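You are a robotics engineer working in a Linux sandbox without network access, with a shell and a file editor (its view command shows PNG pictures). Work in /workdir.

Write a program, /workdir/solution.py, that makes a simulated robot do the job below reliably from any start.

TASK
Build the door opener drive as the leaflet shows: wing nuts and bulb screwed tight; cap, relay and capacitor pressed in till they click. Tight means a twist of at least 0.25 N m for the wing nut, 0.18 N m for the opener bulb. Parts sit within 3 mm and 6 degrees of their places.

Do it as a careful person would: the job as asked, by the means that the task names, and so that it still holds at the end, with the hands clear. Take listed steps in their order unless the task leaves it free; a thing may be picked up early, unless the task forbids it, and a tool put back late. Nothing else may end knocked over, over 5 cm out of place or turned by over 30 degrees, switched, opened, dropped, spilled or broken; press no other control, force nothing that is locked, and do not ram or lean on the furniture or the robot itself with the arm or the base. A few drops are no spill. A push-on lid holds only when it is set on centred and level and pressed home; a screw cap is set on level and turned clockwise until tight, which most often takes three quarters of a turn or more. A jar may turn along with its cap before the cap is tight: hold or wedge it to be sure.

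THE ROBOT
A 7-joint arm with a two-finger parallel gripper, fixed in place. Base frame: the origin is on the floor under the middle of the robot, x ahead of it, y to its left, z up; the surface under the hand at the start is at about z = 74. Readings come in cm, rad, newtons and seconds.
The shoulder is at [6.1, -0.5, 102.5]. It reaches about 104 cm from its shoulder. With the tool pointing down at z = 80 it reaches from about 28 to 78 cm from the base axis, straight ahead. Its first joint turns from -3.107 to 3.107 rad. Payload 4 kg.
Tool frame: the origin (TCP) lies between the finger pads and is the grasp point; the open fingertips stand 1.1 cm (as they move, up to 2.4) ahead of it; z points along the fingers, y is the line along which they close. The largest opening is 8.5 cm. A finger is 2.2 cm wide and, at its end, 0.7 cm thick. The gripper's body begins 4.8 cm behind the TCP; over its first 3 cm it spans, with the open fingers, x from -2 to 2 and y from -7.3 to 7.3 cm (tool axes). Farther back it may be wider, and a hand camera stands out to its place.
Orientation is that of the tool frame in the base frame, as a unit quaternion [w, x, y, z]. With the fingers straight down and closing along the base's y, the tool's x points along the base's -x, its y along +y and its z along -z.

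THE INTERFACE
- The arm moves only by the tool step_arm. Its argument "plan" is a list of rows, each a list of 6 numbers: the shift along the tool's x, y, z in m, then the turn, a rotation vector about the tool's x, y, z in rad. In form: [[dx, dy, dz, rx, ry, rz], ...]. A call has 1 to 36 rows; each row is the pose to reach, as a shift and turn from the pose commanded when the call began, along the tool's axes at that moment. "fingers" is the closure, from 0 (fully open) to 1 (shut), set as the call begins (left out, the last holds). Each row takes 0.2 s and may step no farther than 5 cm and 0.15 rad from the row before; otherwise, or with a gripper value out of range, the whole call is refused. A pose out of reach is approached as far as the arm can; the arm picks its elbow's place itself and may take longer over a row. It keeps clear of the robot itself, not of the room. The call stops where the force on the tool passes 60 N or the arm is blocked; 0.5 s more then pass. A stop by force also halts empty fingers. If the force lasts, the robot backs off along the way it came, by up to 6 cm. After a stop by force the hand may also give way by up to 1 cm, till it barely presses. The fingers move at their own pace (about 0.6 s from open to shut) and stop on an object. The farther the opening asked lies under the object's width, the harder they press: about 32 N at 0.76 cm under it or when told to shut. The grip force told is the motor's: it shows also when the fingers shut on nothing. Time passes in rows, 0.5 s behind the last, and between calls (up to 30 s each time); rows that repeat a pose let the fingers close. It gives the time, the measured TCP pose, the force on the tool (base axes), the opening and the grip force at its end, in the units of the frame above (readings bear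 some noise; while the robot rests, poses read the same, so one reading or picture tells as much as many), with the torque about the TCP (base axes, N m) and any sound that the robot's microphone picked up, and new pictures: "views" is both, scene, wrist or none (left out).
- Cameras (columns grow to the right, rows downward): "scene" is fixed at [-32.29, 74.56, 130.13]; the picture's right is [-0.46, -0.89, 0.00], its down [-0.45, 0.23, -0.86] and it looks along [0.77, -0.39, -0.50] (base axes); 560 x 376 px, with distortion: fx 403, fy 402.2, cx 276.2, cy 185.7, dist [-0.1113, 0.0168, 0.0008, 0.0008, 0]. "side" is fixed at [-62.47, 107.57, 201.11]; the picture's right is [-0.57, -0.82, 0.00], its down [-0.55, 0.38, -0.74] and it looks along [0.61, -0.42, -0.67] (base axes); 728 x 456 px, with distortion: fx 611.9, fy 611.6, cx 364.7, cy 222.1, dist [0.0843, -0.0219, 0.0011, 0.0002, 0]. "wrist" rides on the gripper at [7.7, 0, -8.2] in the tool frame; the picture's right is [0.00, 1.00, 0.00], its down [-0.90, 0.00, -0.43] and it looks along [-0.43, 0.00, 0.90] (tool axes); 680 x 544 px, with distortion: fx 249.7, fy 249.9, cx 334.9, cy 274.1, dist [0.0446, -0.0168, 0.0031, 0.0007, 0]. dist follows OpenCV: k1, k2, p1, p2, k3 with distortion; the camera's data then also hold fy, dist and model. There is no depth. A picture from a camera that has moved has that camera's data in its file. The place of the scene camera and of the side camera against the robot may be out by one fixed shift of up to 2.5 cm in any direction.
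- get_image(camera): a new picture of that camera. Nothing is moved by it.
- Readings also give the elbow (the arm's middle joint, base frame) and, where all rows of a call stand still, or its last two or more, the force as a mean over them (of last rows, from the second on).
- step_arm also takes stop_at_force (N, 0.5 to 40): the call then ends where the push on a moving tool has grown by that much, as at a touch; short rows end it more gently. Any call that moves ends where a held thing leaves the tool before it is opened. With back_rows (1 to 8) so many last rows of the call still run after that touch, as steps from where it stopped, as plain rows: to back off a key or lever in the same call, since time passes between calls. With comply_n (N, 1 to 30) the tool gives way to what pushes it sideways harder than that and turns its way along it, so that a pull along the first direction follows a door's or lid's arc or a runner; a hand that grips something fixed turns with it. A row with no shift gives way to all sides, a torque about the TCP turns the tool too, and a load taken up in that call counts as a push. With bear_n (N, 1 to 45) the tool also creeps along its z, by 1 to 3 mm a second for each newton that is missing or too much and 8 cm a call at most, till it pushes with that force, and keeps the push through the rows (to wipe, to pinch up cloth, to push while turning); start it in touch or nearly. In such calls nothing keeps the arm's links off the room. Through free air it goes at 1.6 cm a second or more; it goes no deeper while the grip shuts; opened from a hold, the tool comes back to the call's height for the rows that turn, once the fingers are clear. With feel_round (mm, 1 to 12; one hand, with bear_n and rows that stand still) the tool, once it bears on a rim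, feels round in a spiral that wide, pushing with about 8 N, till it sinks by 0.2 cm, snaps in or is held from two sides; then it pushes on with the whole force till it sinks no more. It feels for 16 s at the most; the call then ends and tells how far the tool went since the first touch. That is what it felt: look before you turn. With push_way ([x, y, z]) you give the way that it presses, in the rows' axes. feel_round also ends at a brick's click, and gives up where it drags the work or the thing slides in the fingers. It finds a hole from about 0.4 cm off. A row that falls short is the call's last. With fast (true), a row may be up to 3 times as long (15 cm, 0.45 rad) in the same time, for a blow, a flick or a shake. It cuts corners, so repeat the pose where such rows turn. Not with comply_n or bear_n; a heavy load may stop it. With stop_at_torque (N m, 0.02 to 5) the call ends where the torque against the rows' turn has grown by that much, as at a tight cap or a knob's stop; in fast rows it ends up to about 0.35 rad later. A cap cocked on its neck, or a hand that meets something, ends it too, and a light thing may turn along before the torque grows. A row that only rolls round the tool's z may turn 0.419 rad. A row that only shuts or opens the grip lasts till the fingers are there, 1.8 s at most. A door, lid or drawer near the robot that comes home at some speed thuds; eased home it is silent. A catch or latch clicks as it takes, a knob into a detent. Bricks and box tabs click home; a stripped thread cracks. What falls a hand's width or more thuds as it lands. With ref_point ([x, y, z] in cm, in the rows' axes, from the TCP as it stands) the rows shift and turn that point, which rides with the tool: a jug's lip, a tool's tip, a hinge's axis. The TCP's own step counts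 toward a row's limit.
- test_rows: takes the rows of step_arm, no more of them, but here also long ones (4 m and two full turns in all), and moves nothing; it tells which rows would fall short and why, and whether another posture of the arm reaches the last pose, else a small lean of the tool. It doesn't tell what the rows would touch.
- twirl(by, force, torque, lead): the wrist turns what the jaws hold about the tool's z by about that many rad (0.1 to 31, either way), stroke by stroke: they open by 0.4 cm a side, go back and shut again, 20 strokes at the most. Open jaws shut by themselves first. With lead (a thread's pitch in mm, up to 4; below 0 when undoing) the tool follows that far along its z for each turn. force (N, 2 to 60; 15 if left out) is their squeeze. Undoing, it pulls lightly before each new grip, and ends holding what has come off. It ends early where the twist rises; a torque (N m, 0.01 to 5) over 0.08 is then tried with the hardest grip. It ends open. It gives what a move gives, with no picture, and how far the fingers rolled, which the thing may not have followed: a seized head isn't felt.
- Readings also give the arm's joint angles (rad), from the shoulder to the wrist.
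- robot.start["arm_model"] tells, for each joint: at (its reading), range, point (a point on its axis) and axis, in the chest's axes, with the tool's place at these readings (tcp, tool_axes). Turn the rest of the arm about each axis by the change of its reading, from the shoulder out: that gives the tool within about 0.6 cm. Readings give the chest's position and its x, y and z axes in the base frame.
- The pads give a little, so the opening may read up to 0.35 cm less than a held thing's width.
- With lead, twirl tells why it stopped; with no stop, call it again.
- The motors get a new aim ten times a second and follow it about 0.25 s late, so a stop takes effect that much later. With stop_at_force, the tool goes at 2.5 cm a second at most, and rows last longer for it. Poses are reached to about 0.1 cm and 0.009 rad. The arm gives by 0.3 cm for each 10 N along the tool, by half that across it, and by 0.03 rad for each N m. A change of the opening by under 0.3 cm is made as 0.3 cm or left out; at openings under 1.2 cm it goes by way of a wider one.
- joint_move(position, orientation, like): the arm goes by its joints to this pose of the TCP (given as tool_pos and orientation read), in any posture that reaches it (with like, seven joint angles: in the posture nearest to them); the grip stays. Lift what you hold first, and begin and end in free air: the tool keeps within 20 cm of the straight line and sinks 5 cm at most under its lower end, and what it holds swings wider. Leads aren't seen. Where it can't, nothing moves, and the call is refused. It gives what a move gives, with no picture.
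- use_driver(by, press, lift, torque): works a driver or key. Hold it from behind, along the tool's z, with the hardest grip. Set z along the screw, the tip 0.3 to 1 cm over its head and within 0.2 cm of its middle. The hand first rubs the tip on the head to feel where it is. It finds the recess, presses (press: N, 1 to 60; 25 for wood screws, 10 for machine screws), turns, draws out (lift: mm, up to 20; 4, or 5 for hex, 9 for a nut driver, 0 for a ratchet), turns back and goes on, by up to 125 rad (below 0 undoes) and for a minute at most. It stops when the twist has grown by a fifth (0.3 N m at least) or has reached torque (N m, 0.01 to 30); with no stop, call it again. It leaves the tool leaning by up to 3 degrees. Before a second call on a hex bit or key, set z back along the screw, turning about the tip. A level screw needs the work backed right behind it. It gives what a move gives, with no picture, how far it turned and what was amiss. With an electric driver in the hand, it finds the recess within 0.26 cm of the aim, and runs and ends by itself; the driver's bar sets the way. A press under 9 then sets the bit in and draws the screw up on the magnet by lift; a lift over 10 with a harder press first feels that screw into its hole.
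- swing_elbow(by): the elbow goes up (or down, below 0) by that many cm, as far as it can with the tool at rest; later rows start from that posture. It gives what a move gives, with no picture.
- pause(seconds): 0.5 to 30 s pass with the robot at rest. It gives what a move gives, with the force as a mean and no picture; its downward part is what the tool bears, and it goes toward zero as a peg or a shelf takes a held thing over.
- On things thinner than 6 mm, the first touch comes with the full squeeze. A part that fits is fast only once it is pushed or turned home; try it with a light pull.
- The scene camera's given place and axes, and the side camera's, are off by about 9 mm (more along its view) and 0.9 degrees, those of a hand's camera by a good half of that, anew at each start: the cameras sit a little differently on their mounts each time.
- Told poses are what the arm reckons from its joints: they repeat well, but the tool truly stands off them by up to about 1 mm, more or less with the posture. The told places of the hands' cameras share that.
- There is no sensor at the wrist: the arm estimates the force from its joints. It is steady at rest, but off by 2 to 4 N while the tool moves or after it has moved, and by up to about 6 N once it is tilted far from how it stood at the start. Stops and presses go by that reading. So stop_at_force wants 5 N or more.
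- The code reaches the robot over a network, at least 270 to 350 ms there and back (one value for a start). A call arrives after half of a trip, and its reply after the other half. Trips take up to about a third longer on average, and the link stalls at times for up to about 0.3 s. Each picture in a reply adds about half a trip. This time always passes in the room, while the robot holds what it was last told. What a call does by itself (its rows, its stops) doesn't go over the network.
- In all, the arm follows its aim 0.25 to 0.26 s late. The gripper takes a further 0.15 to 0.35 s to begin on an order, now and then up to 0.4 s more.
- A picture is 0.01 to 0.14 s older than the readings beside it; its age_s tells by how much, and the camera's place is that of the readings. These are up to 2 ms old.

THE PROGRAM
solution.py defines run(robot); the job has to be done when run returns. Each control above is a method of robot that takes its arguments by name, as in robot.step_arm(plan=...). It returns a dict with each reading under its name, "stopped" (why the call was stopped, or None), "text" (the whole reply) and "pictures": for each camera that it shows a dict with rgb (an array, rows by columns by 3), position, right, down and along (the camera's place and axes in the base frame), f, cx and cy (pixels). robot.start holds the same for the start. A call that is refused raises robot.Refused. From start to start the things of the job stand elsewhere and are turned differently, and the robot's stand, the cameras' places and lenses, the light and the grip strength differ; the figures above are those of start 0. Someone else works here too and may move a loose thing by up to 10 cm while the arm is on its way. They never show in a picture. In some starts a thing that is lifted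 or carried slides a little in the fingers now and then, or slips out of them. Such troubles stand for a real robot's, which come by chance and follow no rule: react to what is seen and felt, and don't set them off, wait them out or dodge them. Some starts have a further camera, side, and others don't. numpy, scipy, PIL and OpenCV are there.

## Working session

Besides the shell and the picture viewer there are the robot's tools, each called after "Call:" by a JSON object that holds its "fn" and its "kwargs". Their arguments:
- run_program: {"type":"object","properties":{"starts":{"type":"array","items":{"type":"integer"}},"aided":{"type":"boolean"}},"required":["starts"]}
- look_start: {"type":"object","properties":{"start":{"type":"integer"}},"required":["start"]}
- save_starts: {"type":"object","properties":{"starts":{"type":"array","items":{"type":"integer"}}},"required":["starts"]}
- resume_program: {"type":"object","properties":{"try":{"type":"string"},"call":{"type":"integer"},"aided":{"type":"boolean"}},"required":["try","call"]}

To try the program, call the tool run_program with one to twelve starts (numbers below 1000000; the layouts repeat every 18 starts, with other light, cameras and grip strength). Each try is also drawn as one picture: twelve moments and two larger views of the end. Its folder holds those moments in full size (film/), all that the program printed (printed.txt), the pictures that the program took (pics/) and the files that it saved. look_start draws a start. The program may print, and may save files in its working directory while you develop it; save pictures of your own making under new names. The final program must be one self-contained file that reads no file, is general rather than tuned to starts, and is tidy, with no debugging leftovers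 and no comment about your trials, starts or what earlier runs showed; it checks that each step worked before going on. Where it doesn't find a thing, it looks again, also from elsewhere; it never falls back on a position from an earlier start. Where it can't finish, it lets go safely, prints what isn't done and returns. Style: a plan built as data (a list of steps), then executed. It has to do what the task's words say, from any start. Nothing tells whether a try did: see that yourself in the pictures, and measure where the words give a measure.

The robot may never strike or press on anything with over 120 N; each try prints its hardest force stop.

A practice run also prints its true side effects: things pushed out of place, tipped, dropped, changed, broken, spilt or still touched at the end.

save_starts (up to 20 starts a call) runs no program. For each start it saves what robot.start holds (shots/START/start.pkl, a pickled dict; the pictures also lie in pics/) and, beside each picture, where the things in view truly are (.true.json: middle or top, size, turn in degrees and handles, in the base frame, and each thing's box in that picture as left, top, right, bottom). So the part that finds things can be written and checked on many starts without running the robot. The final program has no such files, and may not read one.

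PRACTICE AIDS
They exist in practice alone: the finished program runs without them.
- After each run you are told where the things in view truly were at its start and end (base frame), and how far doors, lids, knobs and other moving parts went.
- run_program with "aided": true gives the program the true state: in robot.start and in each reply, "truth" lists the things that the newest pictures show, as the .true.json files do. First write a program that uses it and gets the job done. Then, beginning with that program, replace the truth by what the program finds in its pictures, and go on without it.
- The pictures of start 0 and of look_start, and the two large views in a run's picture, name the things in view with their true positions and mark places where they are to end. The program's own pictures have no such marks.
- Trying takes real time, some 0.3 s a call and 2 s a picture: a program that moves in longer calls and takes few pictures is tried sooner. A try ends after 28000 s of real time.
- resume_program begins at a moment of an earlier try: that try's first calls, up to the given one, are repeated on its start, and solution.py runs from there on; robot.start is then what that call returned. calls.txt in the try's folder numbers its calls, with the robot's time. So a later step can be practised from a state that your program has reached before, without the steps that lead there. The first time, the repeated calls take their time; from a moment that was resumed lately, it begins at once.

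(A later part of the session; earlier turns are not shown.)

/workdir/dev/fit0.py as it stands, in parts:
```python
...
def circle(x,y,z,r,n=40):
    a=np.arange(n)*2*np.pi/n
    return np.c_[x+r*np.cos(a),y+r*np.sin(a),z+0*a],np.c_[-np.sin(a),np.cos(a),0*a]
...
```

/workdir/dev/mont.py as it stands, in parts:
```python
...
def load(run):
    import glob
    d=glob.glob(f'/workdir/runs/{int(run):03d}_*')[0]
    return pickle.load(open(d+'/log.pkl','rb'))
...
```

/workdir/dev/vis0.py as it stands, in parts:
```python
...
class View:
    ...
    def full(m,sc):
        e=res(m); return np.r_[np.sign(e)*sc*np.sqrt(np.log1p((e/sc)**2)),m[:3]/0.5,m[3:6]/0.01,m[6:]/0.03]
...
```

```bash
cd /workdir; ls; ls runs dev; cat dev/lib0.py; cat solution.py
```

```text
dev
pics
runs
shots
solution.py
start0
dev:
fit0.py
lib0.py
m4.pkl
mont.py
pr.py
t1.py
t2.py
t3.py
t4.py
t5.py
vis0.py

runs:
002_start8
003_start8
004_start5
005_start5
006_start5
007_start5
008_start5
009_start5
010_start5
import numpy as np, pickle, os, sys, time
from scipy.spatial.transform import Rotation as Rot

def quat_R(q):
    return Rot.from_quat([q[1],q[2],q[3],q[0]]).as_matrix()
def R_quat(R):
    q=Rot.from_matrix(R).as_quat(); return [float(q[3]),float(q[0]),float(q[1]),float(q[2])]
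def rot(v): return Rot.from_rotvec(v).as_matrix()
def Rz(a): return rot([0,0,a])
def Ry(a): return rot([0,a,0])
def Rx(a): return rot([a,0,0])
FLIP=np.diag([1.,-1,-1])
SH=np.array([6.,0,102.5])
def azim(p): return np.arctan2(p[1]-SH[1],p[0]-SH[0])
def wrap(a): return (a+np.pi)%(2*np.pi)-np.pi
def hand(phi,lean=0.0,toward=0.0):
    """camera side = phi; fingers lean toward"""
    return Rz(toward)@Ry(-lean)@Rz(phi-toward)@FLIP
def lean_for(p,maxd=70):
    a=azim(p)
    for l in np.radians(np.arange(0,60,1.)):
        w=np.array(p)-31*hand(0,l,a)[:,2]
        if np.linalg.norm(w-SH)<maxd: return l
    return l
class Arm:
    def __init__(s,robot):
        s.r=robot; s.last=robot.start; s.sync(); s.log=[]
    def sync(s):
        s.p=np.array(s.last['tool_pos'],float); s.R=quat_R(s.last['orientation'])
    def send(s,poses,**kw):
        for i in range(0,len(poses),36):
            ch=poses[i:i+36]
            plan=[[*map(float,s.R.T@(p-s.p)/100),*map(float,Rot.from_matrix(s.R.T@R).as_rotvec())] for p,R in ch]
            k=dict(kw)
            if i+36<len(poses): k.pop('views',None)
            s.last=s.r.step_arm(plan=plan,**k)
            s.p,s.R=ch[-1]
            if s.last['stopped'] or 'short' in s.last['text']:
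                print('STOP',s.last['stopped'],[l for l in s.last['text'].split('\n') if 'short' in l]); s.sync(); break
        if s.last.get('pictures'): s.log.append({k:v for k,v in s.last.items()})
        return s.last
    def go(s,p,R=None,step=4.0,turn=0.12,hold=0,**kw):
        R=s.R if R is None else R
        p=np.array(p,float)
        w=Rot.from_matrix(s.R.T@R).as_rotvec()
        n=int(max(1,np.ceil(np.linalg.norm(p-s.p)/step),np.ceil(np.linalg.norm(w)/turn)))
        return s.send([(s.p+(p-s.p)*k/n,s.R@rot(w*k/n)) for k in range(1,n+1)]+[(p,R)]*hold,**kw)
    def polar(s,p,R,**kw):
        """arc about the shoulder; roll never passes the camera-inward direction"""
        p=np.array(p,float)
        def split(p,R):
            a=azim(p); Rl=Rz(-a)@R@FLIP
            z=Rl[:,2]; ax=np.cross([0,0,1],z); n=np.linalg.norm(ax)
            sw=ax/n*np.arctan2(n,z[2]) if n>1e-9 else np.zeros(3)
            T=rot(sw).T@Rl
            return np.array([a,np.hypot(*(p-SH)[:2]),p[2],sw[0],sw[1],np.arctan2(T[1,0],T[0,0])])
        def join(v):
            return np.array([SH[0]+v[1]*np.cos(v[0]),SH[1]+v[1]*np.sin(v[0]),v[2]]),Rz(v[0])@rot([v[3],v[4],0])@Rz(v[5])@FLIP
        A,B=split(s.p,s.R),split(p,R)
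        n=1
        while True:
            P=[(s.p,s.R)]+[join(A+(B-A)*k/n) for k in range(1,n+1)]
            if all(np.linalg.norm(a[0]-b[0])<4.5 and Rot.from_matrix(a[1].T@b[1]).magnitude()<0.14 for a,b in zip(P,P[1:])): break
            n+=1
        return s.send(P[1:],**kw)
    def brief(s,tag=''):
        r=s.last
        print(tag,'t',r['clock'],'p',r['tool_pos'],'err',np.round(np.array(r['tool_pos'])-s.p,2),'F',r['contact_force'],'T',r['torque'],'w',r['width'],r['finger_force'],'q',r['joint angles'],r['stopped'] or '')
    def dump(s):
        pickle.dump(s.log,open('log.pkl','wb'))

def tip(w): return 1.1+np.sqrt(5.6**2-(w/2-0.6)**2)-np.sqrt(5.6**2-3.65**2)
class Exp(Arm):
    def __init__(s,robot,C=(48.083,33.941),yaw=-45):
        super().__init__(robot); s.C=np.array([*C,74.]); s.yaw=np.radians(yaw); s.A=Rz(s.yaw); s.off=np.array([-0.0,-0.0,0])
    def ch(s,x,y,z): return s.C+s.A@np.array([x,y,z])
    def truth(s,name,near=None):
        T=[t for t in s.last.get('truth') or [] if t['name'].endswith(name)]
        if near is not None: T.sort(key=lambda t:np.linalg.norm(np.array(t['centre'][:2])-near[:2]))
        return T[0] if T else None
    def snap(s,tag='',name=None,views='wrist'):
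        s.go(s.p,views=views); s.brief(f'[{len(s.log)-1}] {tag}')
        if name: print('    ',s.truth(name,s.p))
    def grip(s,w,n=4):
        s.send([(s.p,s.R)]*n,fingers=float(np.clip(1-w/8.5,0,1)))
    def extra(s):
        known=('clock','tool_pos','orientation','contact_force','torque','width','finger_force','joint','elbow','chest')
        print('     >>',[l for l in s.last['text'].split('\n') if not l.startswith(known)])
    def up(s,z): s.go([s.p[0],s.p[1],z])
    def over(s,p,R,z=97):
        if s.p[2]<z-0.5: s.up(z)
        s.polar([p[0],p[1],z],R)
    def pick(s,xy,ztip,phi,w,gap=1.6,name=None):
        R=hand(phi); p=np.array([xy[0],xy[1],74+ztip+tip(w)])
        s.over(p,R); s.go(p+[0,0,4],fingers=1-min(8.5,w+gap)/8.5); s.snap('before',name)
        s.go(p,step=1.0,stop_at_force=10); s.grip(0); s.snap('gripped',name)
        s.go(p+[0,0,3],step=1.5); s.snap('lifted',name)
    def lower(s,z,step=0.15,f=8):
        s.go([s.p[0],s.p[1],z],step=step,stop_at_force=f); s.brief('lowered'); s.extra()
        return s.last['stopped']
    def call(s,name,**kw):
        s.last=getattr(s.r,name)(**kw); s.sync(); s.brief(name); s.extra()
    def feel(s,n=10,w=4):
        s.call('step_arm',plan=[[0]*6]*4,bear_n=n,feel_round=w)
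    def put(a,name,ztip,w,zseat,phi=None,zentry=None,xy=(-1.55,-1.9),zrel=None,clear=97,release=True):
        phi=a.yaw+np.pi/2 if phi is None else phi
        h=ztip+tip(w)
        p=a.ch(*xy,zentry+h+0.4)
        a.over(p,hand(phi),z=clear); a.go(p+[0,0,1]); a.go(p,step=0.5); a.snap('above',name)
        goal=74+(zseat-0.4 if zrel is None else zrel)+h
        a.lower(goal); print('   bottom at',round(a.last['tool_pos'][2]-74-h,2))
        if a.last['tool_pos'][2]-74-h>(zseat if zrel is None else zrel)+0.35:
            a.snap('stuck',name); a.feel(); print('   bottom at',round(a.last['tool_pos'][2]-74-h,2))
            if a.last['tool_pos'][2]>goal: a.lower(goal); print('   bottom at',round(a.last['tool_pos'][2]-74-h,2))
        a.snap('seated',name)
        if release: a.grip(w+1.0); a.go(a.p+[0,0,4],step=1); a.snap('released',name)

class Kin:
    def __init__(s,start):
        m=start['arm_model']; s.q0=np.array(m['at']); A=np.array(start['chest axes']).T; c=np.array(start['chest position'])
        s.pt=np.array(m['point'])@A.T+c; ax=np.array(m['axis'])@A.T; s.ax=ax/np.linalg.norm(ax,axis=1)[:,None]
        s.p=A@np.array(m['tcp'])+c; s.R=A@np.array(m['tool_axes']).T; s.lim=np.array(m['range'])
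    def fk(s,q):
        R=np.eye(3); t=np.zeros(3); ax=[]; pt=[]
        for a,p,M in zip(s.ax,s.pt,Rot.from_rotvec(s.ax*(q-s.q0)[:,None]).as_matrix()):
            ax.append(R@a); pt.append(R@p+t); t=t+R@(p-M@p); R=R@M
        return R@s.p+t,R@s.R,np.array(ax),np.array(pt)
    def guess(s,p,R):
        w=np.array(p)-30.95*R[:,2]-SH; d=np.linalg.norm(w); a=np.arctan2(w[1],w[0]); L1,L2=42.08,31.43
        c=(d*d-L1*L1-L2*L2)/(2*L1*L2)
        if abs(c)>1: return None
        q4=np.arccos(c); q2=np.arccos(w[2]/d)-np.arctan2(L2*np.sin(q4),L1+L2*c)
        F=(Rz(a)@Ry(q2+q4)).T@R
        q6=np.arccos(np.clip(F[2,2],-1,1)); t=np.arctan2(F[1,2],F[0,2])
        G=(Rz(t)@Ry(q6)).T@F
        return np.array([a,q2,0,q4,-t,q6,wrap(np.pi-np.arctan2(G[1,0],G[0,0]))])
def jmove(a,p,R):
    q=a.kin.guess(p,R); a.last=a.r.joint_move(position=[float(x) for x in p],orientation=R_quat(R),like=[float(x) for x in q])
    a.p,a.R=np.array(p,float),R
    if a.last['stopped']: a.extra(); a.sync()
def over(s,p,R,z=97):
    if s.p[2]<z-0.5: s.up(z)
    jmove(s,[p[0],p[1],z],R)
Exp.over=over
def roll(a,ang,dz=0,per=0.3,**kw):
    n=int(np.ceil(abs(ang)/per))
    return a.send([(a.p+[0,0,dz*k/n],a.R@Rz(ang*k/n)) for k in range(1,n+1)],**kw)
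Exp.roll=roll
def grip(s,w,n=1): s.send([(s.p,s.R)]*n,fingers=float(np.clip(1-w/8.5,0,1)))
Exp.grip=grip
def pull_in(p,R,d=71.0):
    p=np.array(p,float); w=p-30.95*R[:,2]-SH; h=np.sqrt(d*d-w[2]**2); r=np.hypot(*w[:2])
    if r>h: p[:2]-=w[:2]/r*(r-h)
    return p
def up(s,z): s.go(pull_in([s.p[0],s.p[1],z],s.R))
def over(s,p,R,z=93):
    if s.p[2]<z-0.5: s.up(z)
    jmove(s,pull_in([p[0],p[1],z],R),R)
Exp.up=up; Exp.over=over
def guess(s,p,R):
    w=np.array(p)-30.95*R[:,2]-SH; d=np.linalg.norm(w); a=np.arctan2(w[1],w[0]); L1,L2=42.08,31.43
    c=(d*d-L1*L1-L2*L2)/(2*L1*L2)
    if abs(c)>1: return None
    q4=np.arccos(c); q2=np.arccos(w[2]/d)-np.arctan2(L2*np.sin(q4),L1+L2*c)
    F=(Rz(a)@Ry(q2+q4)).T@R
    q6=np.arccos(np.clip(F[2,2],-1,1)); t=np.arctan2(F[1,2],F[0,2])
    if abs(t)>2.0: t=wrap(t+np.pi); q6=-q6
    G=(Rz(t)@Ry(q6)).T@F
    return np.array([a,q2,0,q4,-t,q6,wrap(np.pi-np.arctan2(G[1,0],G[0,0]))])
Kin.guess=guess
def grasp(s,p,R,w,name,gap=1.6,z=93):
    p=np.array(p,float); pre=p-R[:,2]*4
    s.over(pre,R,z); s.go(pre,fingers=1-min(8.5,w+gap)/8.5); s.snap('before',name)
    s.go(p,step=1.0,stop_at_force=10); s.grip(0); s.snap('gripped',name)
    s.go(pull_in(p+[0,0,3],R,72.5),step=1.5); s.snap('lifted',name)
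Exp.grasp=grasp
def press(a,name,f=30,deep=1.5,way=None):
    a.go(a.p+[0,0,-deep],step=0.1,stop_at_force=f); a.brief('pressed'); a.extra(); a.snap('pressed',name)
Exp.press=press
exec(open('/workdir/dev/lib0.py').read())
def run(robot):
    a=Exp(robot); D=np.radians; a.kin=Kin(pickle.load(open('/workdir/shots/5/start.pkl','rb')))
    U=lambda t:np.array([np.cos(D(t)),np.sin(D(t)),0]); ez=np.array([0,0,1.])
    a.grasp([37.6,18.6,74+1.0+tip(0.4)],hand(D(-50)),0.4,'nut'); a.put('nut',1.0,0.4,9.0,zentry=9.3,xy=(-7.35,-1.9),release=False,phi=D(45+100),clear=93)
    for k in range(12):
        a.roll(np.pi,per=0.3,dz=-0.06,stop_at_torque=0.5); a.brief('turn'); a.extra(); st=a.last['stopped']; print(a.truth('nut',a.p))
        if st: break
        a.grip(4.8); a.roll(-np.pi,per=0.4); a.grip(0)
    a.snap('tight','nut')
    for k in range(3):
        a.roll(D(5),per=0.03); a.brief('more')
    a.grip(4.0); a.snap('open','nut')
    a.grasp([63.8,39.8,74+0.75+tip(2.3)],hand(D(45)),2.3,'sprocket'); a.put('sprocket',0.75,2.3,9.45,zentry=12.3,phi=D(35),clear=93)
    a.grasp([57.15,-2.8,74+0.6+tip(1.8)],hand(D(-30)),1.8,'cap'); a.put('cap',0.6,1.8,11.2,zentry=12.3,clear=93,release=False,zrel=11.9)
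    a.press('cap',25); a.grip(3); a.up(93); a.snap('done','cap')
    # relay
    R=hand(D(21),D(14),D(21)); g=np.array([79.3,-2.5,74+2.3]); off=-R[:,2]*(tip(2.8)-0.7)
    a.grasp(g+off,R,2.8,'relay')
    T=Rz(D(135-21)); p=a.ch(-12.45,-5.95,2.3+1.55+0.5)+T@off
    a.over(p,T@R); a.go(p+[0,0,1]); a.go(p,step=0.5); a.snap('above','relay'); a.lower(p[2]-2); a.snap('low','relay'); a.press('relay',25); a.grip(4); a.up(93); a.snap('done','relay')
    # capacitor
    R=hand(D(83),D(50),D(83)); c=np.array([62.1,4.1,75.7]); d=U(-97); p=c+1.3*d-R[:,2]*(tip(3.4)-1.0)
    a.grasp(p,R,3.4,'capacitor')
    T=Rz(D(-65+97))@rot(np.cross(d,ez)*np.pi/2); print((T@R).round(2))
    if (T@R)[:,2]@U(-65)>0: T=Rz(np.pi)@T
    q=a.ch(11.4,-5.35,2.35+3.1+0.5)+T@(p-c)
    a.over(q,T@R); a.go(q+[0,0,1]); a.go(q,step=0.5); a.snap('above','capacitor',views='both'); a.lower(q[2]-2.8); a.snap('low','capacitor'); a.press('capacitor',25)
    a.grip(4.6); a.go(a.p-a.R[:,2]*4); a.snap('done','capacitor'); a.up(93)
    a.dump()
```

```bash
cd /workdir; cat dev/vis0.py dev/fit0.py dev/mont.py dev/pr.py; cat shots/5/pics/*wrist.true.json | head -c 5000
```

```text
import numpy as np, cv2, pickle, time
from scipy.spatial.transform import Rotation as Rot
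from scipy.optimize import least_squares
from mont import load, mont
def rot(v): return Rot.from_rotvec(v).as_matrix()
class View:
    def __init__(s,pic,mount):
        s.rgb=pic['rgb']; s.p0=np.array(pic['position'],float)
        R=np.array([pic['right'],pic['down'],pic['along']],float).T
        u,_,vt=np.linalg.svd(R); s.R0=u@vt
        s.K=np.array([[pic['f'],0,pic['cx']],[0,pic['fy'],pic['cy']],[0,0,1]]); s.dist=np.array(pic['dist'],float)
        s.set(mount)
    def set(s,m):
        s.p=s.p0+s.R0@m[:3]; s.R=s.R0@rot(m[3:6])
    def proj(s,X):
        c=(np.asarray(X,float)-s.p)@s.R
        z=np.maximum(c[...,2],1e-3); x=c[...,0]/z; y=c[...,1]/z
        r2=np.minimum(x*x+y*y,4.0); k1,k2,p1,p2,_=s.dist
        g=1+k1*r2+k2*r2*r2
        return np.stack([s.K[0,0]*(x*g+2*p1*x*y+p2*(r2+2*x*x))+s.K[0,2],s.K[1,1]*(y*g+p1*(r2+2*y*y)+2*p2*x*y)+s.K[1,2]],-1)
    def norm(s,uv):
        uv=np.asarray(uv,float)
        return cv2.undistortPointsIter(uv.reshape(-1,1,2),s.K,s.dist,None,None,(3,30,1e-8)).reshape(uv.shape)
    def ray(s,uv):
        n=s.norm(uv); d=np.concatenate([n,np.ones(n.shape[:-1]+(1,))],-1)@s.R.T
        return d/np.linalg.norm(d,axis=-1,keepdims=True)
    def at(s,uv,z):
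        d=s.ray(uv); return s.p+d*((z-s.p[2])/d[...,2])[...,None]
    def ortho(s,o,ex,ey,w,h,res,img=None):
        u,v=np.meshgrid((np.arange(w)-(w-1)/2)*res,(np.arange(h)-(h-1)/2)*res)
        uv=s.proj(np.asarray(o)+u[...,None]*ex+v[...,None]*ey).astype(np.float32)
        return cv2.remap(s.rgb if img is None else img,uv[...,0],uv[...,1],cv2.INTER_CUBIC)
def tri(vs,uvs):
    A=np.zeros((3,3)); b=np.zeros(3)
    for v,uv in zip(vs,uvs):
        d=v.ray(np.array(uv,float)); P=np.eye(3)-np.outer(d,d); A+=P; b+=P@v.p
    return np.linalg.solve(A,b)
def features(v):
    res=0.1; c=v.at(np.array([340.,230]),74.); n=700
    ex,ey=np.array([1.,0,0]),np.array([0,-1.,0])
    g=cv2.cvtColor(v.rgb,cv2.COLOR_RGB2GRAY)
    m=np.zeros(g.shape,np.uint8); m[5:305,5:-5]=255; m[:440,270:410]=255
    o=v.ortho(c,ex,ey,n,n,res,g); mo=(v.ortho(c,ex,ey,n,n,res,m)>250).astype(np.uint8)
    k,d=cv2.SIFT_create(1500,contrastThreshold=0.015).detectAndCompute(o,mo)
    P=np.array([q.pt for q in k])-0.25
    X=c+((P[:,0]-(n-1)/2)*res)[:,None]*ex+((P[:,1]-(n-1)/2)*res)[:,None]*ey
    return v.proj(X),d,X,np.array([q.size for q in k])
def calibrate(V,prior=1.0):
    F=[features(v) for v in V]; bf=cv2.BFMatcher()
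    I=[];J=[];A=[];B=[]
    for i in range(len(V)):
        for j in range(i):
            for a,b in bf.knnMatch(F[i][1],F[j][1],k=2):
                if a.distance<0.7*b.distance and np.linalg.norm(F[i][2][a.queryIdx]-F[j][2][a.trainIdx])<4 and F[i][3][a.queryIdx]<15:
                    I.append(i);J.append(j);A.append(F[i][0][a.queryIdx]);B.append(F[j][0][a.trainIdx])
    I,J=np.array(I),np.array(J); h=lambda n:np.c_[n,np.ones(len(n))]
    a=h(V[0].norm(np.array(A))); b=h(V[0].norm(np.array(B)))
    R0=np.array([v.R0 for v in V]); p0=np.array([v.p0 for v in V])
    def geo(m):
        p=p0+R0@m[:3]; R=R0@rot(m[3:6])
        if len(m)>6: p=p+m[6:].reshape(-1,3)
        da=np.einsum('nij,nj->ni',R[I],a); db=np.einsum('nij,nj->ni',R[J],b)
        return p[I],da,p[J],db
    def res(m):
        pa,da,pb,db=geo(m); n=np.cross(da,db); n/=np.linalg.norm(n,axis=1)[:,None]+1e-9
        t=pa-pb; la=np.cross(t,db); lb=np.cross(t,da)
        e=(da*la).sum(1)/np.sqrt((la*la).sum(1)+(lb*lb).sum(1))*250
        return e
    def full(m,sc):
        e=res(m); return np.r_[np.sign(e)*sc*np.sqrt(np.log1p((e/sc)**2)),m[:3]/0.5,m[3:6]/0.01,m[6:]/0.03]
    m=np.zeros(6)
    for sc in (3,1,0.5):
        m=least_squares(full,m,args=(sc,)).x
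    print('  rigid',np.median(abs(res(m))),m.round(4))
    m=least_squares(full,np.r_[m,np.zeros(3*len(V))],args=(0.5,)).x
    print('  offs',m[6:].reshape(-1,3).std(0).round(3))
    r=res(m); print(len(r),'matches; med',np.median(abs(r)),'mount',m[:6].round(4))
    pa,da,pb,db=geo(m); n=np.cross(da,db); t=(np.cross(pb-pa,db)*n).sum(1)/(n*n).sum(1); X=pa+da*t[:,None]
    return m,X[abs(r)<0.5],I,J,r
if __name__=='__main__':
    L=load(4)
    for idx in [range(5),range(17),range(44),[0,1,2,3,4,19,20,27,28]]:
        V=[View(L[i]['pictures']['wrist'],np.zeros(6)) for i in idx]
        t=time.time(); m,X,I,J,r=calibrate(V); print(time.time()-t)
        hh,e=np.histogram(X[:,2],np.arange(72,77,0.05)); k=np.argsort(-hh)[:6]; print(sorted(zip(e[k].round(2).tolist(),hh[k].tolist())))
from vis0 import *
from scipy.ndimage import map_coordinates
def circle(x,y,z,r,n=40):
    a=np.arange(n)*2*np.pi/n
    return np.c_[x+r*np.cos(a),y+r*np.sin(a),z+0*a],np.c_[-np.sin(a),np.cos(a),0*a]
def seg(a,b,n=8):
    a,b=np.array(a,float),np.array(b,float); t=(np.arange(n)+1)/(n+1)
    return a+(b-a)*t[:,None],np.tile((b-a)/np.linalg.norm(b-a),(n,1))
def poly(P,n=8):
    return cat([seg(P[i],P[(i+1)%len(P)],n) for i in range(len(P))])
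def rect(x,y,z,w,h,n=8): return poly([[x-w/2,y-h/2,z],[x+w/2,y-h/2,z],[x+w/2,y+h/2,z],[x-w/2,y+h/2,z]],n)
def ngon(x,y,z,r,k,a0,n=4): return poly([[x+r*np.cos(a0+2*np.pi*i/k),y+r*np.sin(a0+2*np.pi*i/k),z] for i in range(k)],n)
def cat(L): return np.vstack([l[0] for l in L]),np.vstack([l[1] for l in L])
def measure(v,X,T,rad):
    uv=v.proj(X); t=v.proj(X+T*0.01)-uv; t/=np.linalg.norm(t,axis=1)[:,None]+1e-12; n=np.c_[-t[:,1],t[:,0]]
    s=np.arange(-rad-1,rad+1.01,0.25)
    if not hasattr(v,'f'): v.f=cv2.GaussianBlur(v.rgb.astype(np.float32),(0,0),0.6)
    P=0
    for o in (-1,0,1):
        q=(uv[:,None]+n[:,None]*s[None,:,None]+t[:,None]*o).astype(np.float32)
        P=P+cv2.remap(v.f,q[...,0],q[...,1],cv2.INTER_CUBIC)/3
    g=np.linalg.norm(P[:,4:]-P[:,:-4],axis=2); s=s[2:-2]
    pk=(g[:,1:-1]>=g[:,2:])&(g[:,1:-1]>g[:,:-2])
    sc=np.where(pk,g[:,1:-1]*np.exp(-0.5*(s[1:-1]/rad*1.3)**2),0); k=sc.argmax(1)+1; i=np.arange(len(k))
    a,b,c=g[i,k-1],g[i,k],g[i,k+1]; d=s[k]+0.25*0.5*(a-c)/np.minimum(a-2*b+c,-1e-6)
    ok=(sc.max(1)>3)&(uv[:,0]>5)&(uv[:,0]<675)&(uv[:,1]>5)&((uv[:,1]<315)|((abs(uv[:,0]-340)<85)&(uv[:,1]<450)))
    return uv+n*d[:,None],n,ok
def fit(fn,x0,V,O=np.zeros(3),A=np.eye(3),rads=(4,3,2,1.5,1.5),show=None,sc=0.5):
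    x=np.array(x0,float)
    def W(x,v):
        import inspect
        X,T=fn(x,(v.p-O)@A) if len(inspect.signature(fn).parameters)>1 else fn(x)
        return O+X@A.T,T@A.T
    for rad in rads:
        M=[measure(v,*W(x,v),rad) for v in V]
        def res(x): return np.concatenate([((v.proj(W(x,v)[0])-q)*n).sum(1)[ok] for v,(q,n,ok) in zip(V,M)])
        xs=x.copy()
        r=least_squares(lambda x:np.r_[res(x),(x-xs)*0.3],x,loss='cauchy',f_scale=sc*max(1,rad/2)); x=r.x
    e=res(x)
    if show is not None:
        for v in V[:show[1]]: show[0].append(overlay(v,W(x,v)[0]))
    return x,np.median(abs(e)),len(e)
def overlay(v,X,size=300,margin=1.5):
    uv=v.proj(X); c=(uv.max(0)+uv.min(0))/2; h=(uv.max(0)-uv.min(0)).max()/2*margin+3; k=size/2/h
    im=cv2.warpAffine(v.rgb,np.array([[k,0,size/2-k*c[0]],[0,k,size/2-k*c[1]]]),(size,size),flags=cv2.INTER_CUBIC)
    im=np.clip(255*(im/255.)**0.7,0,255).astype(np.uint8)
    for q in (uv-c)*k+size/2: cv2.circle(im,tuple(np.round(q).astype(int).tolist()),1,(0,255,0),-1)
    return im
import sys,pickle,numpy as np,cv2
def load(run):
    import glob
    d=glob.glob(f'/workdir/runs/{int(run):03d}_*')[0]
    return pickle.load(open(d+'/log.pkl','rb'))
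def mont(ims,cols,out,labels=None):
    h,w=ims[0].shape[:2]; rows=-(-len(ims)//cols)
    M=np.zeros((rows*h,cols*w,3),np.uint8)
    for k,im in enumerate(ims):
        im=im.copy()
        if labels is not None: cv2.putText(im,str(labels[k]),(4,18),0,0.6,(255,255,0),2)
        M[k//cols*h:k//cols*h+h,k%cols*w:k%cols*w+w]=im
    cv2.imwrite(out,M[...,::-1])
if __name__=='__main__':
    L=load(sys.argv[1]); idx=eval(sys.argv[2]); cols=int(sys.argv[3])
    box=eval(sys.argv[4]) if len(sys.argv)>4 else (0,0,680,544); sc=float(sys.argv[5]) if len(sys.argv)>5 else 1
    ims=[cv2.resize(L[i]['pictures']['wrist']['rgb'][box[1]:box[3],box[0]:box[2]],None,fx=sc,fy=sc,interpolation=cv2.INTER_CUBIC if sc>1 else cv2.INTER_AREA) for i in idx]
    mont(ims,cols,'/workdir/pics/a.png',list(idx))
import sys,re,glob
d=glob.glob(f'/workdir/runs/{int(sys.argv[1]):03d}_*')[0]
for l in open(d+'/printed.txt'):
    l=l.rstrip()
    if l.startswith('STOP'): continue
    l=re.sub(r" q \[[^\]]*\]","",l); l=re.sub(r"; the commanded pose[^'\"]*","",l); l=re.sub(r"'size': \[[^\]]*\], |'name': |, 'foot_top_z': \[[^\]]*\]","",l)
    l=l.replace('stopped in row','row').replace('the force on the tool changed by as much as was asked','force')
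    if re.match(r'\s+>> \[("row \d+: force")?\]$',l): continue
    print(l.replace(', ',',')[:220])
{"time_s": 0.0, "things": [{"name": "flanged bearing", "centre": [22.7, 43.0, 75.0], "size": [2.8, 2.8, 2.1], "yaw": 102.0, "tilt": 0, "foot_top_z": [74.0, 76.1], "box": [615, 27, 653, 60]}, {"name": "flanged bearing", "centre": [43.1, 60.5, 75.0], "size": [2.8, 2.8, 2.1], "yaw": -41.0, "tilt": 0, "foot_top_z": [74.0, 76.1], "box": [668, 201, 699, 221]}, {"name": "drive shaft", "centre": [37.8, 59.0, 80.4], "size": [1.3, 1.3, 11.9], "yaw": -45.0, "tilt": 0, "foot_top_z": [74.5, 86.4]}, {"name": "nylon gear", "centre": [28.7, 51.8, 75.6], "size": [6.4, 6.2, 3.2], "yaw": 19.0, "tilt": 0, "foot_top_z": [74.0, 77.2], "box": [640, 69, 709, 134]}, {"name": "shaft spacer", "centre": [13.2, 63.2, 74.6], "size": [2.2, 2.2, 1.2], "yaw": 59.0, "tilt": 0, "foot_top_z": [74.0, 75.2]}, {"name": "bearing bridge", "centre": [24.4, 63.3, 75.3], "size": [14.6, 3.6, 0.8], "yaw": 45.0, "tilt": 0, "foot_top_z": [74.9, 75.7]}, {"name": "chain sprocket", "centre": [63.9, 39.8, 74.8], "size": [4.0, 4.0, 1.6], "yaw": 45.0, "tilt": 0, "foot_top_z": [74.0, 75.6], "box": [496, 306, 520, 326]}, {"name": "control board", "centre": [73.3, 10.0, 74.8], "size": [9.0, 1.9, 7.0], "yaw": -6.0, "tilt": 95, "foot_top_z": [73.2, 76.5], "box": [337, 338, 375, 372]}, {"name": "wing nut", "centre": [48.7, 9.3, 75.0], "size": [3.8, 1.8, 2.0], "yaw": 137.0, "tilt": 0, "foot_top_z": [74.0, 76.0], "box": [346, 236, 364, 254]}, {"name": "wing nut", "centre": [37.7, 18.6, 75.0], "size": [3.8, 1.8, 2.0], "yaw": 130.0, "tilt": 0, "foot_top_z": [74.0, 76.0], "box": [407, 165, 432, 185]}, {"name": "shaft cap", "centre": [57.2, -2.8, 74.8], "size": [1.8, 1.8, 1.6], "yaw": 69.0, "tilt": 0, "foot_top_z": [74.0, 75.6], "box": [284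, 281, 294, 294]}, {"name": "motor capacitor", "centre": [62.1, 4.1, 75.7], "size": [3.4, 3.4, 6.2], "yaw": -97.0, "tilt": 90, "foot_top_z": [74.0, 77.4], "box": [308, 301, 343, 323]}, {"name": "motor relay", "centre": [79.3, -2.5, 75.5], "size": [2.8, 2.8, 3.0], "yaw": -159.0, "tilt": 0, "foot_top_z": [74.0, 77.0], "box": [289, 366, 307, 388]}, {"name": "opener bulb", "centre": [85.3, 26.9, 75.9], "size": [4.6, 4.6, 8.4], "yaw": 171.0, "tilt": 80, "foot_top_z": [72.5, 79.3], "box": [412, 381, 445, 417]}]}
```

View /workdir/start0/pics/000_scene.png

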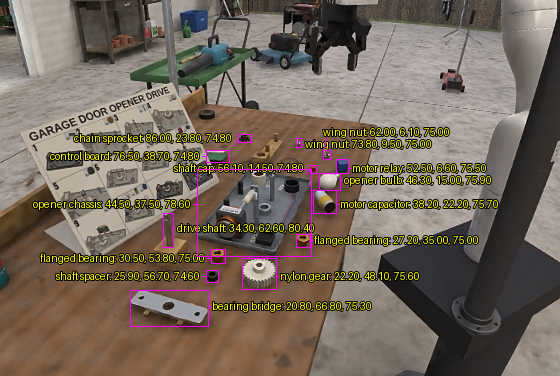

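View /workdir/runs/010_start5/film.png

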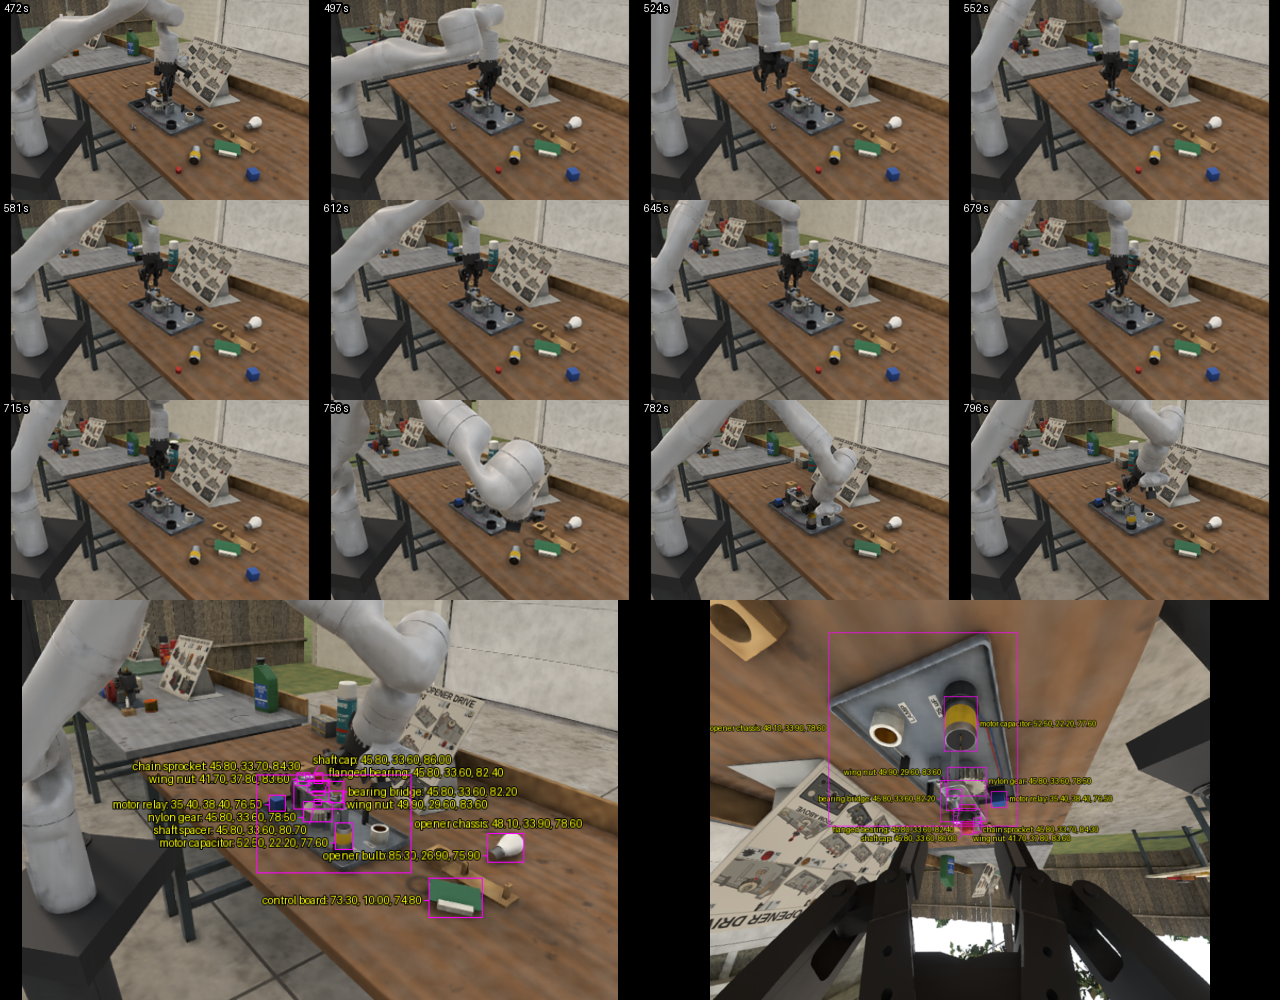

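```bash
cd /workdir; tail -15 runs/010_start5/calls.txt; python3 dev/pr.py 10 | tail -22; ls shots/5 shots/5/pics; ls pics
```

```text
370 765.4 s step_arm
371 766.4 s step_arm
372 768.1 s step_arm
373 778.7 s joint_move
374 780.1 s step_arm
375 781.2 s step_arm
376 782.2 s step_arm
377 784.6 s step_arm
378 785.5 s step_arm
379 789.5 s step_arm
380 790.4 s step_arm
381 792.4 s step_arm
382 793.5 s step_arm
383 794.5 s step_arm
384 796.0 s step_arm
[26] done t 752.0 p [35.31,38.22,92.99] err [-0.01  0.01 -0.01] F [-0.1,-1.6,0.2] T [0.16,-0.14,-0.09] w 3.95 0.0
     {'motor relay','centre': [35.4,38.4,76.5],'yaw': -45.0,'tilt': 0}
[27] before t 758.7 p [61.4,-1.3,79.12] err [-0.04 -0.05 -0.01] F [-0.5,-0.4,0.3] T [-0.15,-0.05,-0.1] w 4.96 0.0
     {'motor capacitor','centre': [62.1,4.1,75.7],'yaw': -97.0,'tilt': 90}
[28] gripped t 764.1 p [61.81,1.75,76.56] err [-0.01 -0.04 -0.  ] F [0.9,-0.4,-0.5] T [0.04,0.01,0.04] w 3.39 39.4
     {'motor capacitor','centre': [62.3,4.1,75.7],'yaw': -7.0,'tilt': 90}
[29] lifted t 766.4 p [61.84,1.76,79.54] err [ 0.02 -0.03 -0.02] F [0.3,-1.0,-2.6] T [0.05,0.04,0.05] w 3.39 39.9
     {'motor capacitor','centre': [62.3,4.1,78.7],'yaw': 4.0,'tilt': 90}
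[[-0.32  0.91  0.27]
 [ 0.69  0.42 -0.58]
 [-0.64  0.   -0.77]]
[30] above t 782.2 p [52.75,21.31,82.29] err [ 0.02 -0.    0.01] F [0.1,0.6,-1.1] T [-0.22,0.08,0.03] w 3.39 39.5
     {'motor capacitor','centre': [52.6,22.0,79.7],'yaw': -65.0,'tilt': 1}
lowered t 784.6 p [52.72,21.41,82.06] err [0. 0. 0.] F [-0.8,1.4,0.3] T [-0.24,0.18,-0.04] w 3.39 39.7 row 6: force's line,as far along as the tool got
     >> ["row 6: force's line,as far along as the tool got"]
[31] low t 785.5 p [52.72,21.43,82.06] err [0.   0.02 0.  ] F [-0.3,2.6,1.7] T [-0.19,0.19,-0.06] w 3.39 39.4
     {'motor capacitor','centre': [52.6,22.1,79.5],'yaw': -65.0,'tilt': 1}
pressed t 789.5 p [52.65,21.43,80.48] err [-0.07  0.02 -0.08] F [-2.3,2.9,0.2] T [0.08,0.04,0.06] w 3.39 39.8
[32] pressed t 790.4 p [52.65,21.43,80.46] err [-0.07  0.02 -0.1 ] F [-2.3,2.9,-0.1] T [0.1,0.04,0.03] w 3.39 39.6
     {'motor capacitor','centre': [52.5,22.1,77.9],'yaw': -65.0,'tilt': 1}
[33] done t 794.5 p [53.83,18.95,83.59] err [ 0.01 -0.11 -0.01] F [1.3,0.6,-0.2] T [-0.16,0.14,0.15] w 4.56 0.1
     {'motor capacitor','centre': [52.5,22.2,77.6],'yaw': -65.0,'tilt': 0}
shots/5:
pics
start.pkl

shots/5/pics:
000_scene.json
000_scene.png
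000_scene.true.json
000_side.json
000_side.png
000_side.true.json
000_wrist.json
000_wrist.png
000_wrist.true.json
a.png
m_scene0.png
m_scene1.png
m_side0.png
m_side1.png
m_wrist0.png
m_wrist1.png
```

```bash
cd /workdir; cat > dev/truth.py <<'E'
import json,glob,numpy as np
def truth(s):
    T={}
    for f in glob.glob(f'/workdir/shots/{s}/pics/*.true.json'):
        for t in json.load(open(f))['things']:
            T[(t['name'],tuple(t['centre']))]=t
    return list(T.values())
E
cat > dev/t6.py <<'E'
from truth import *
import cv2
ims=[]
for s in range(18):
    T=truth(s); im=np.full((330,330,3),255,np.uint8); k=3.3
    P=lambda x,y:(int((75-y)*k),int((100-x)*k))
    for r in (50,60,70,80,90): cv2.circle(im,P(0,0),int(r*k),(220,220,220),1)
    for t in T:
        c=t['centre']; sx,sy,sz=t['size']; a=np.radians(t['yaw'])
        n=t['name']
        if 'board' in n: sy=7*abs(np.sin(np.radians(t['tilt'])))+1
        if 'capac' in n: sx=6.2
        if 'bulb' in n: cv2.circle(im,P(c[0],c[1]),int(3.5*k),(0,150,255),1); continue
        u=np.array([np.cos(a),np.sin(a)]); v=np.array([-u[1],u[0]])
        pts=np.array([P(*(np.array(c[:2])+i*u*sx/2+j*v*sy/2)) for i,j in((1,1),(1,-1),(-1,-1),(-1,1))])
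        col={'control board':(0,160,0),'motor capacitor':(0,200,200),'motor relay':(255,0,0),'shaft cap':(0,0,255),'drive shaft':(255,0,255),'flanged bearing':(0,100,180)}.get(n,(0,0,0))
        cv2.polylines(im,[pts],True,col,1)
    cv2.putText(im,str(s),(4,18),0,0.6,(0,0,0),2); ims.append(im)
    print(s,[(t['name'][-5:],t['centre'],round(np.hypot(*t['centre'][:2])),t['yaw'],t['tilt']) for t in T if any(k in t['name'] for k in('bulb','board','capac'))])
M=np.vstack([np.hstack(ims[i*6:i*6+6]) for i in range(3)]); cv2.imwrite('/workdir/pics/a.png',M)
E
cd dev; python3 t6.py | sed 's/np.float64//g'
```

```text
0 [('board', [76.5, 38.7, 74.8], 86, 48.0, 95), ('citor', [38.2, 22.2, 75.7], 44, 173.0, 90), (' bulb', [46.3, 15.0, 75.9], 49, -107.0, 80)]
1 [('board', [33.8, -55.2, 75.1], 65, -59.0, 95), ('citor', [22.8, -61.5, 75.7], 66, -123.0, 90), (' bulb', [35.1, -41.3, 75.9], 54, -155.0, 80)]
2 [('board', [36.7, -54.6, 75.8], 66, -143.0, 62), ('citor', [23.0, -38.1, 75.7], 45, -166.0, 90), (' bulb', [11.1, -35.6, 75.9], 37, 149.0, 80)]
3 [('board', [76.4, -8.9, 74.8], 77, -123.0, 95), ('citor', [82.1, 36.6, 75.7], 90, 87.0, 90), (' bulb', [43.0, 15.5, 75.9], 46, 132.0, 80)]
4 [('board', [63.5, 7.2, 74.8], 64, -54.0, 95), ('citor', [73.6, 12.9, 75.7], 75, -14.0, 90), (' bulb', [51.2, 14.0, 75.9], 53, -62.0, 80)]
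5 [('board', [73.3, 10.0, 74.8], 74, -6.0, 95), ('citor', [62.1, 4.1, 75.7], 62, -97.0, 90), (' bulb', [85.3, 26.9, 75.9], 89, 171.0, 80)]
6 [('board', [77.7, 10.4, 74.8], 78, -169.0, 95), ('citor', [42.2, 18.2, 75.7], 46, -159.0, 90), (' bulb', [60.8, 5.9, 75.9], 61, -132.0, 80)]
7 [('board', [57.4, 23.1, 74.8], 62, 110.0, 95), ('citor', [53.8, 3.3, 75.7], 54, -85.0, 90), (' bulb', [83.3, 34.8, 75.9], 90, -127.0, 80)]
8 [('board', [62.0, 3.9, 74.8], 62, -58.0, 95), ('citor', [57.6, 18.9, 75.7], 61, 34.0, 90), (' bulb', [42.7, 9.1, 75.9], 44, 142.0, 80)]
9 [('board', [81.4, 36.2, 74.8], 89, 79.0, 95), ('citor', [43.9, 6.4, 75.7], 44, -44.0, 90), (' bulb', [45.7, 50.2, 75.9], 68, -177.0, 80)]
10 [('board', [74.6, 17.2, 78.1], 77, 114.0, 2), ('citor', [39.3, 19.4, 75.7], 44, 45.0, 90), (' bulb', [72.2, 33.8, 75.9], 80, 86.0, 80)]
11 [('board', [68.4, 15.0, 74.8], 70, -60.0, 95), ('citor', [55.3, 13.1, 75.7], 57, 39.0, 90), (' bulb', [73.8, 27.2, 75.9], 79, 108.0, 80)]
12 [('board', [61.8, 28.2, 74.9], 68, 46.0, 101), ('citor', [79.4, 15.0, 75.7], 81, -6.0, 90), (' bulb', [53.8, 2.7, 75.9], 54, 48.0, 80)]
13 [('board', [70.6, 7.1, 74.8], 71, -32.0, 95), ('citor', [53.2, 6.3, 75.7], 54, -138.0, 90), (' bulb', [67.7, 29.9, 75.9], 74, 8.0, 80)]
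14 [('board', [80.9, 19.0, 74.9], 83, -62.0, 90), ('citor', [65.2, 9.0, 75.7], 66, -124.0, 90), (' bulb', [87.2, 0.9, 75.9], 87, 104.0, 80)]
15 [('board', [73.4, 27.1, 75.1], 78, 31.0, 96), ('citor', [58.8, 15.2, 75.7], 61, 138.0, 90), (' bulb', [41.6, 60.5, 75.9], 73, 97.0, 80)]
16 [('board', [54.2, 40.1, 75.2], 67, -28.0, 82), ('citor', [56.4, 28.0, 75.7], 63, 37.0, 90), (' bulb', [47.5, 16.1, 75.9], 50, 138.0, 80)]
17 [('board', [65.4, 14.2, 74.8], 67, 45.0, 95), ('citor', [76.1, 36.3, 75.7], 84, -56.0, 90), (' bulb', [71.5, 8.2, 75.9], 72, -165.0, 80)]
```

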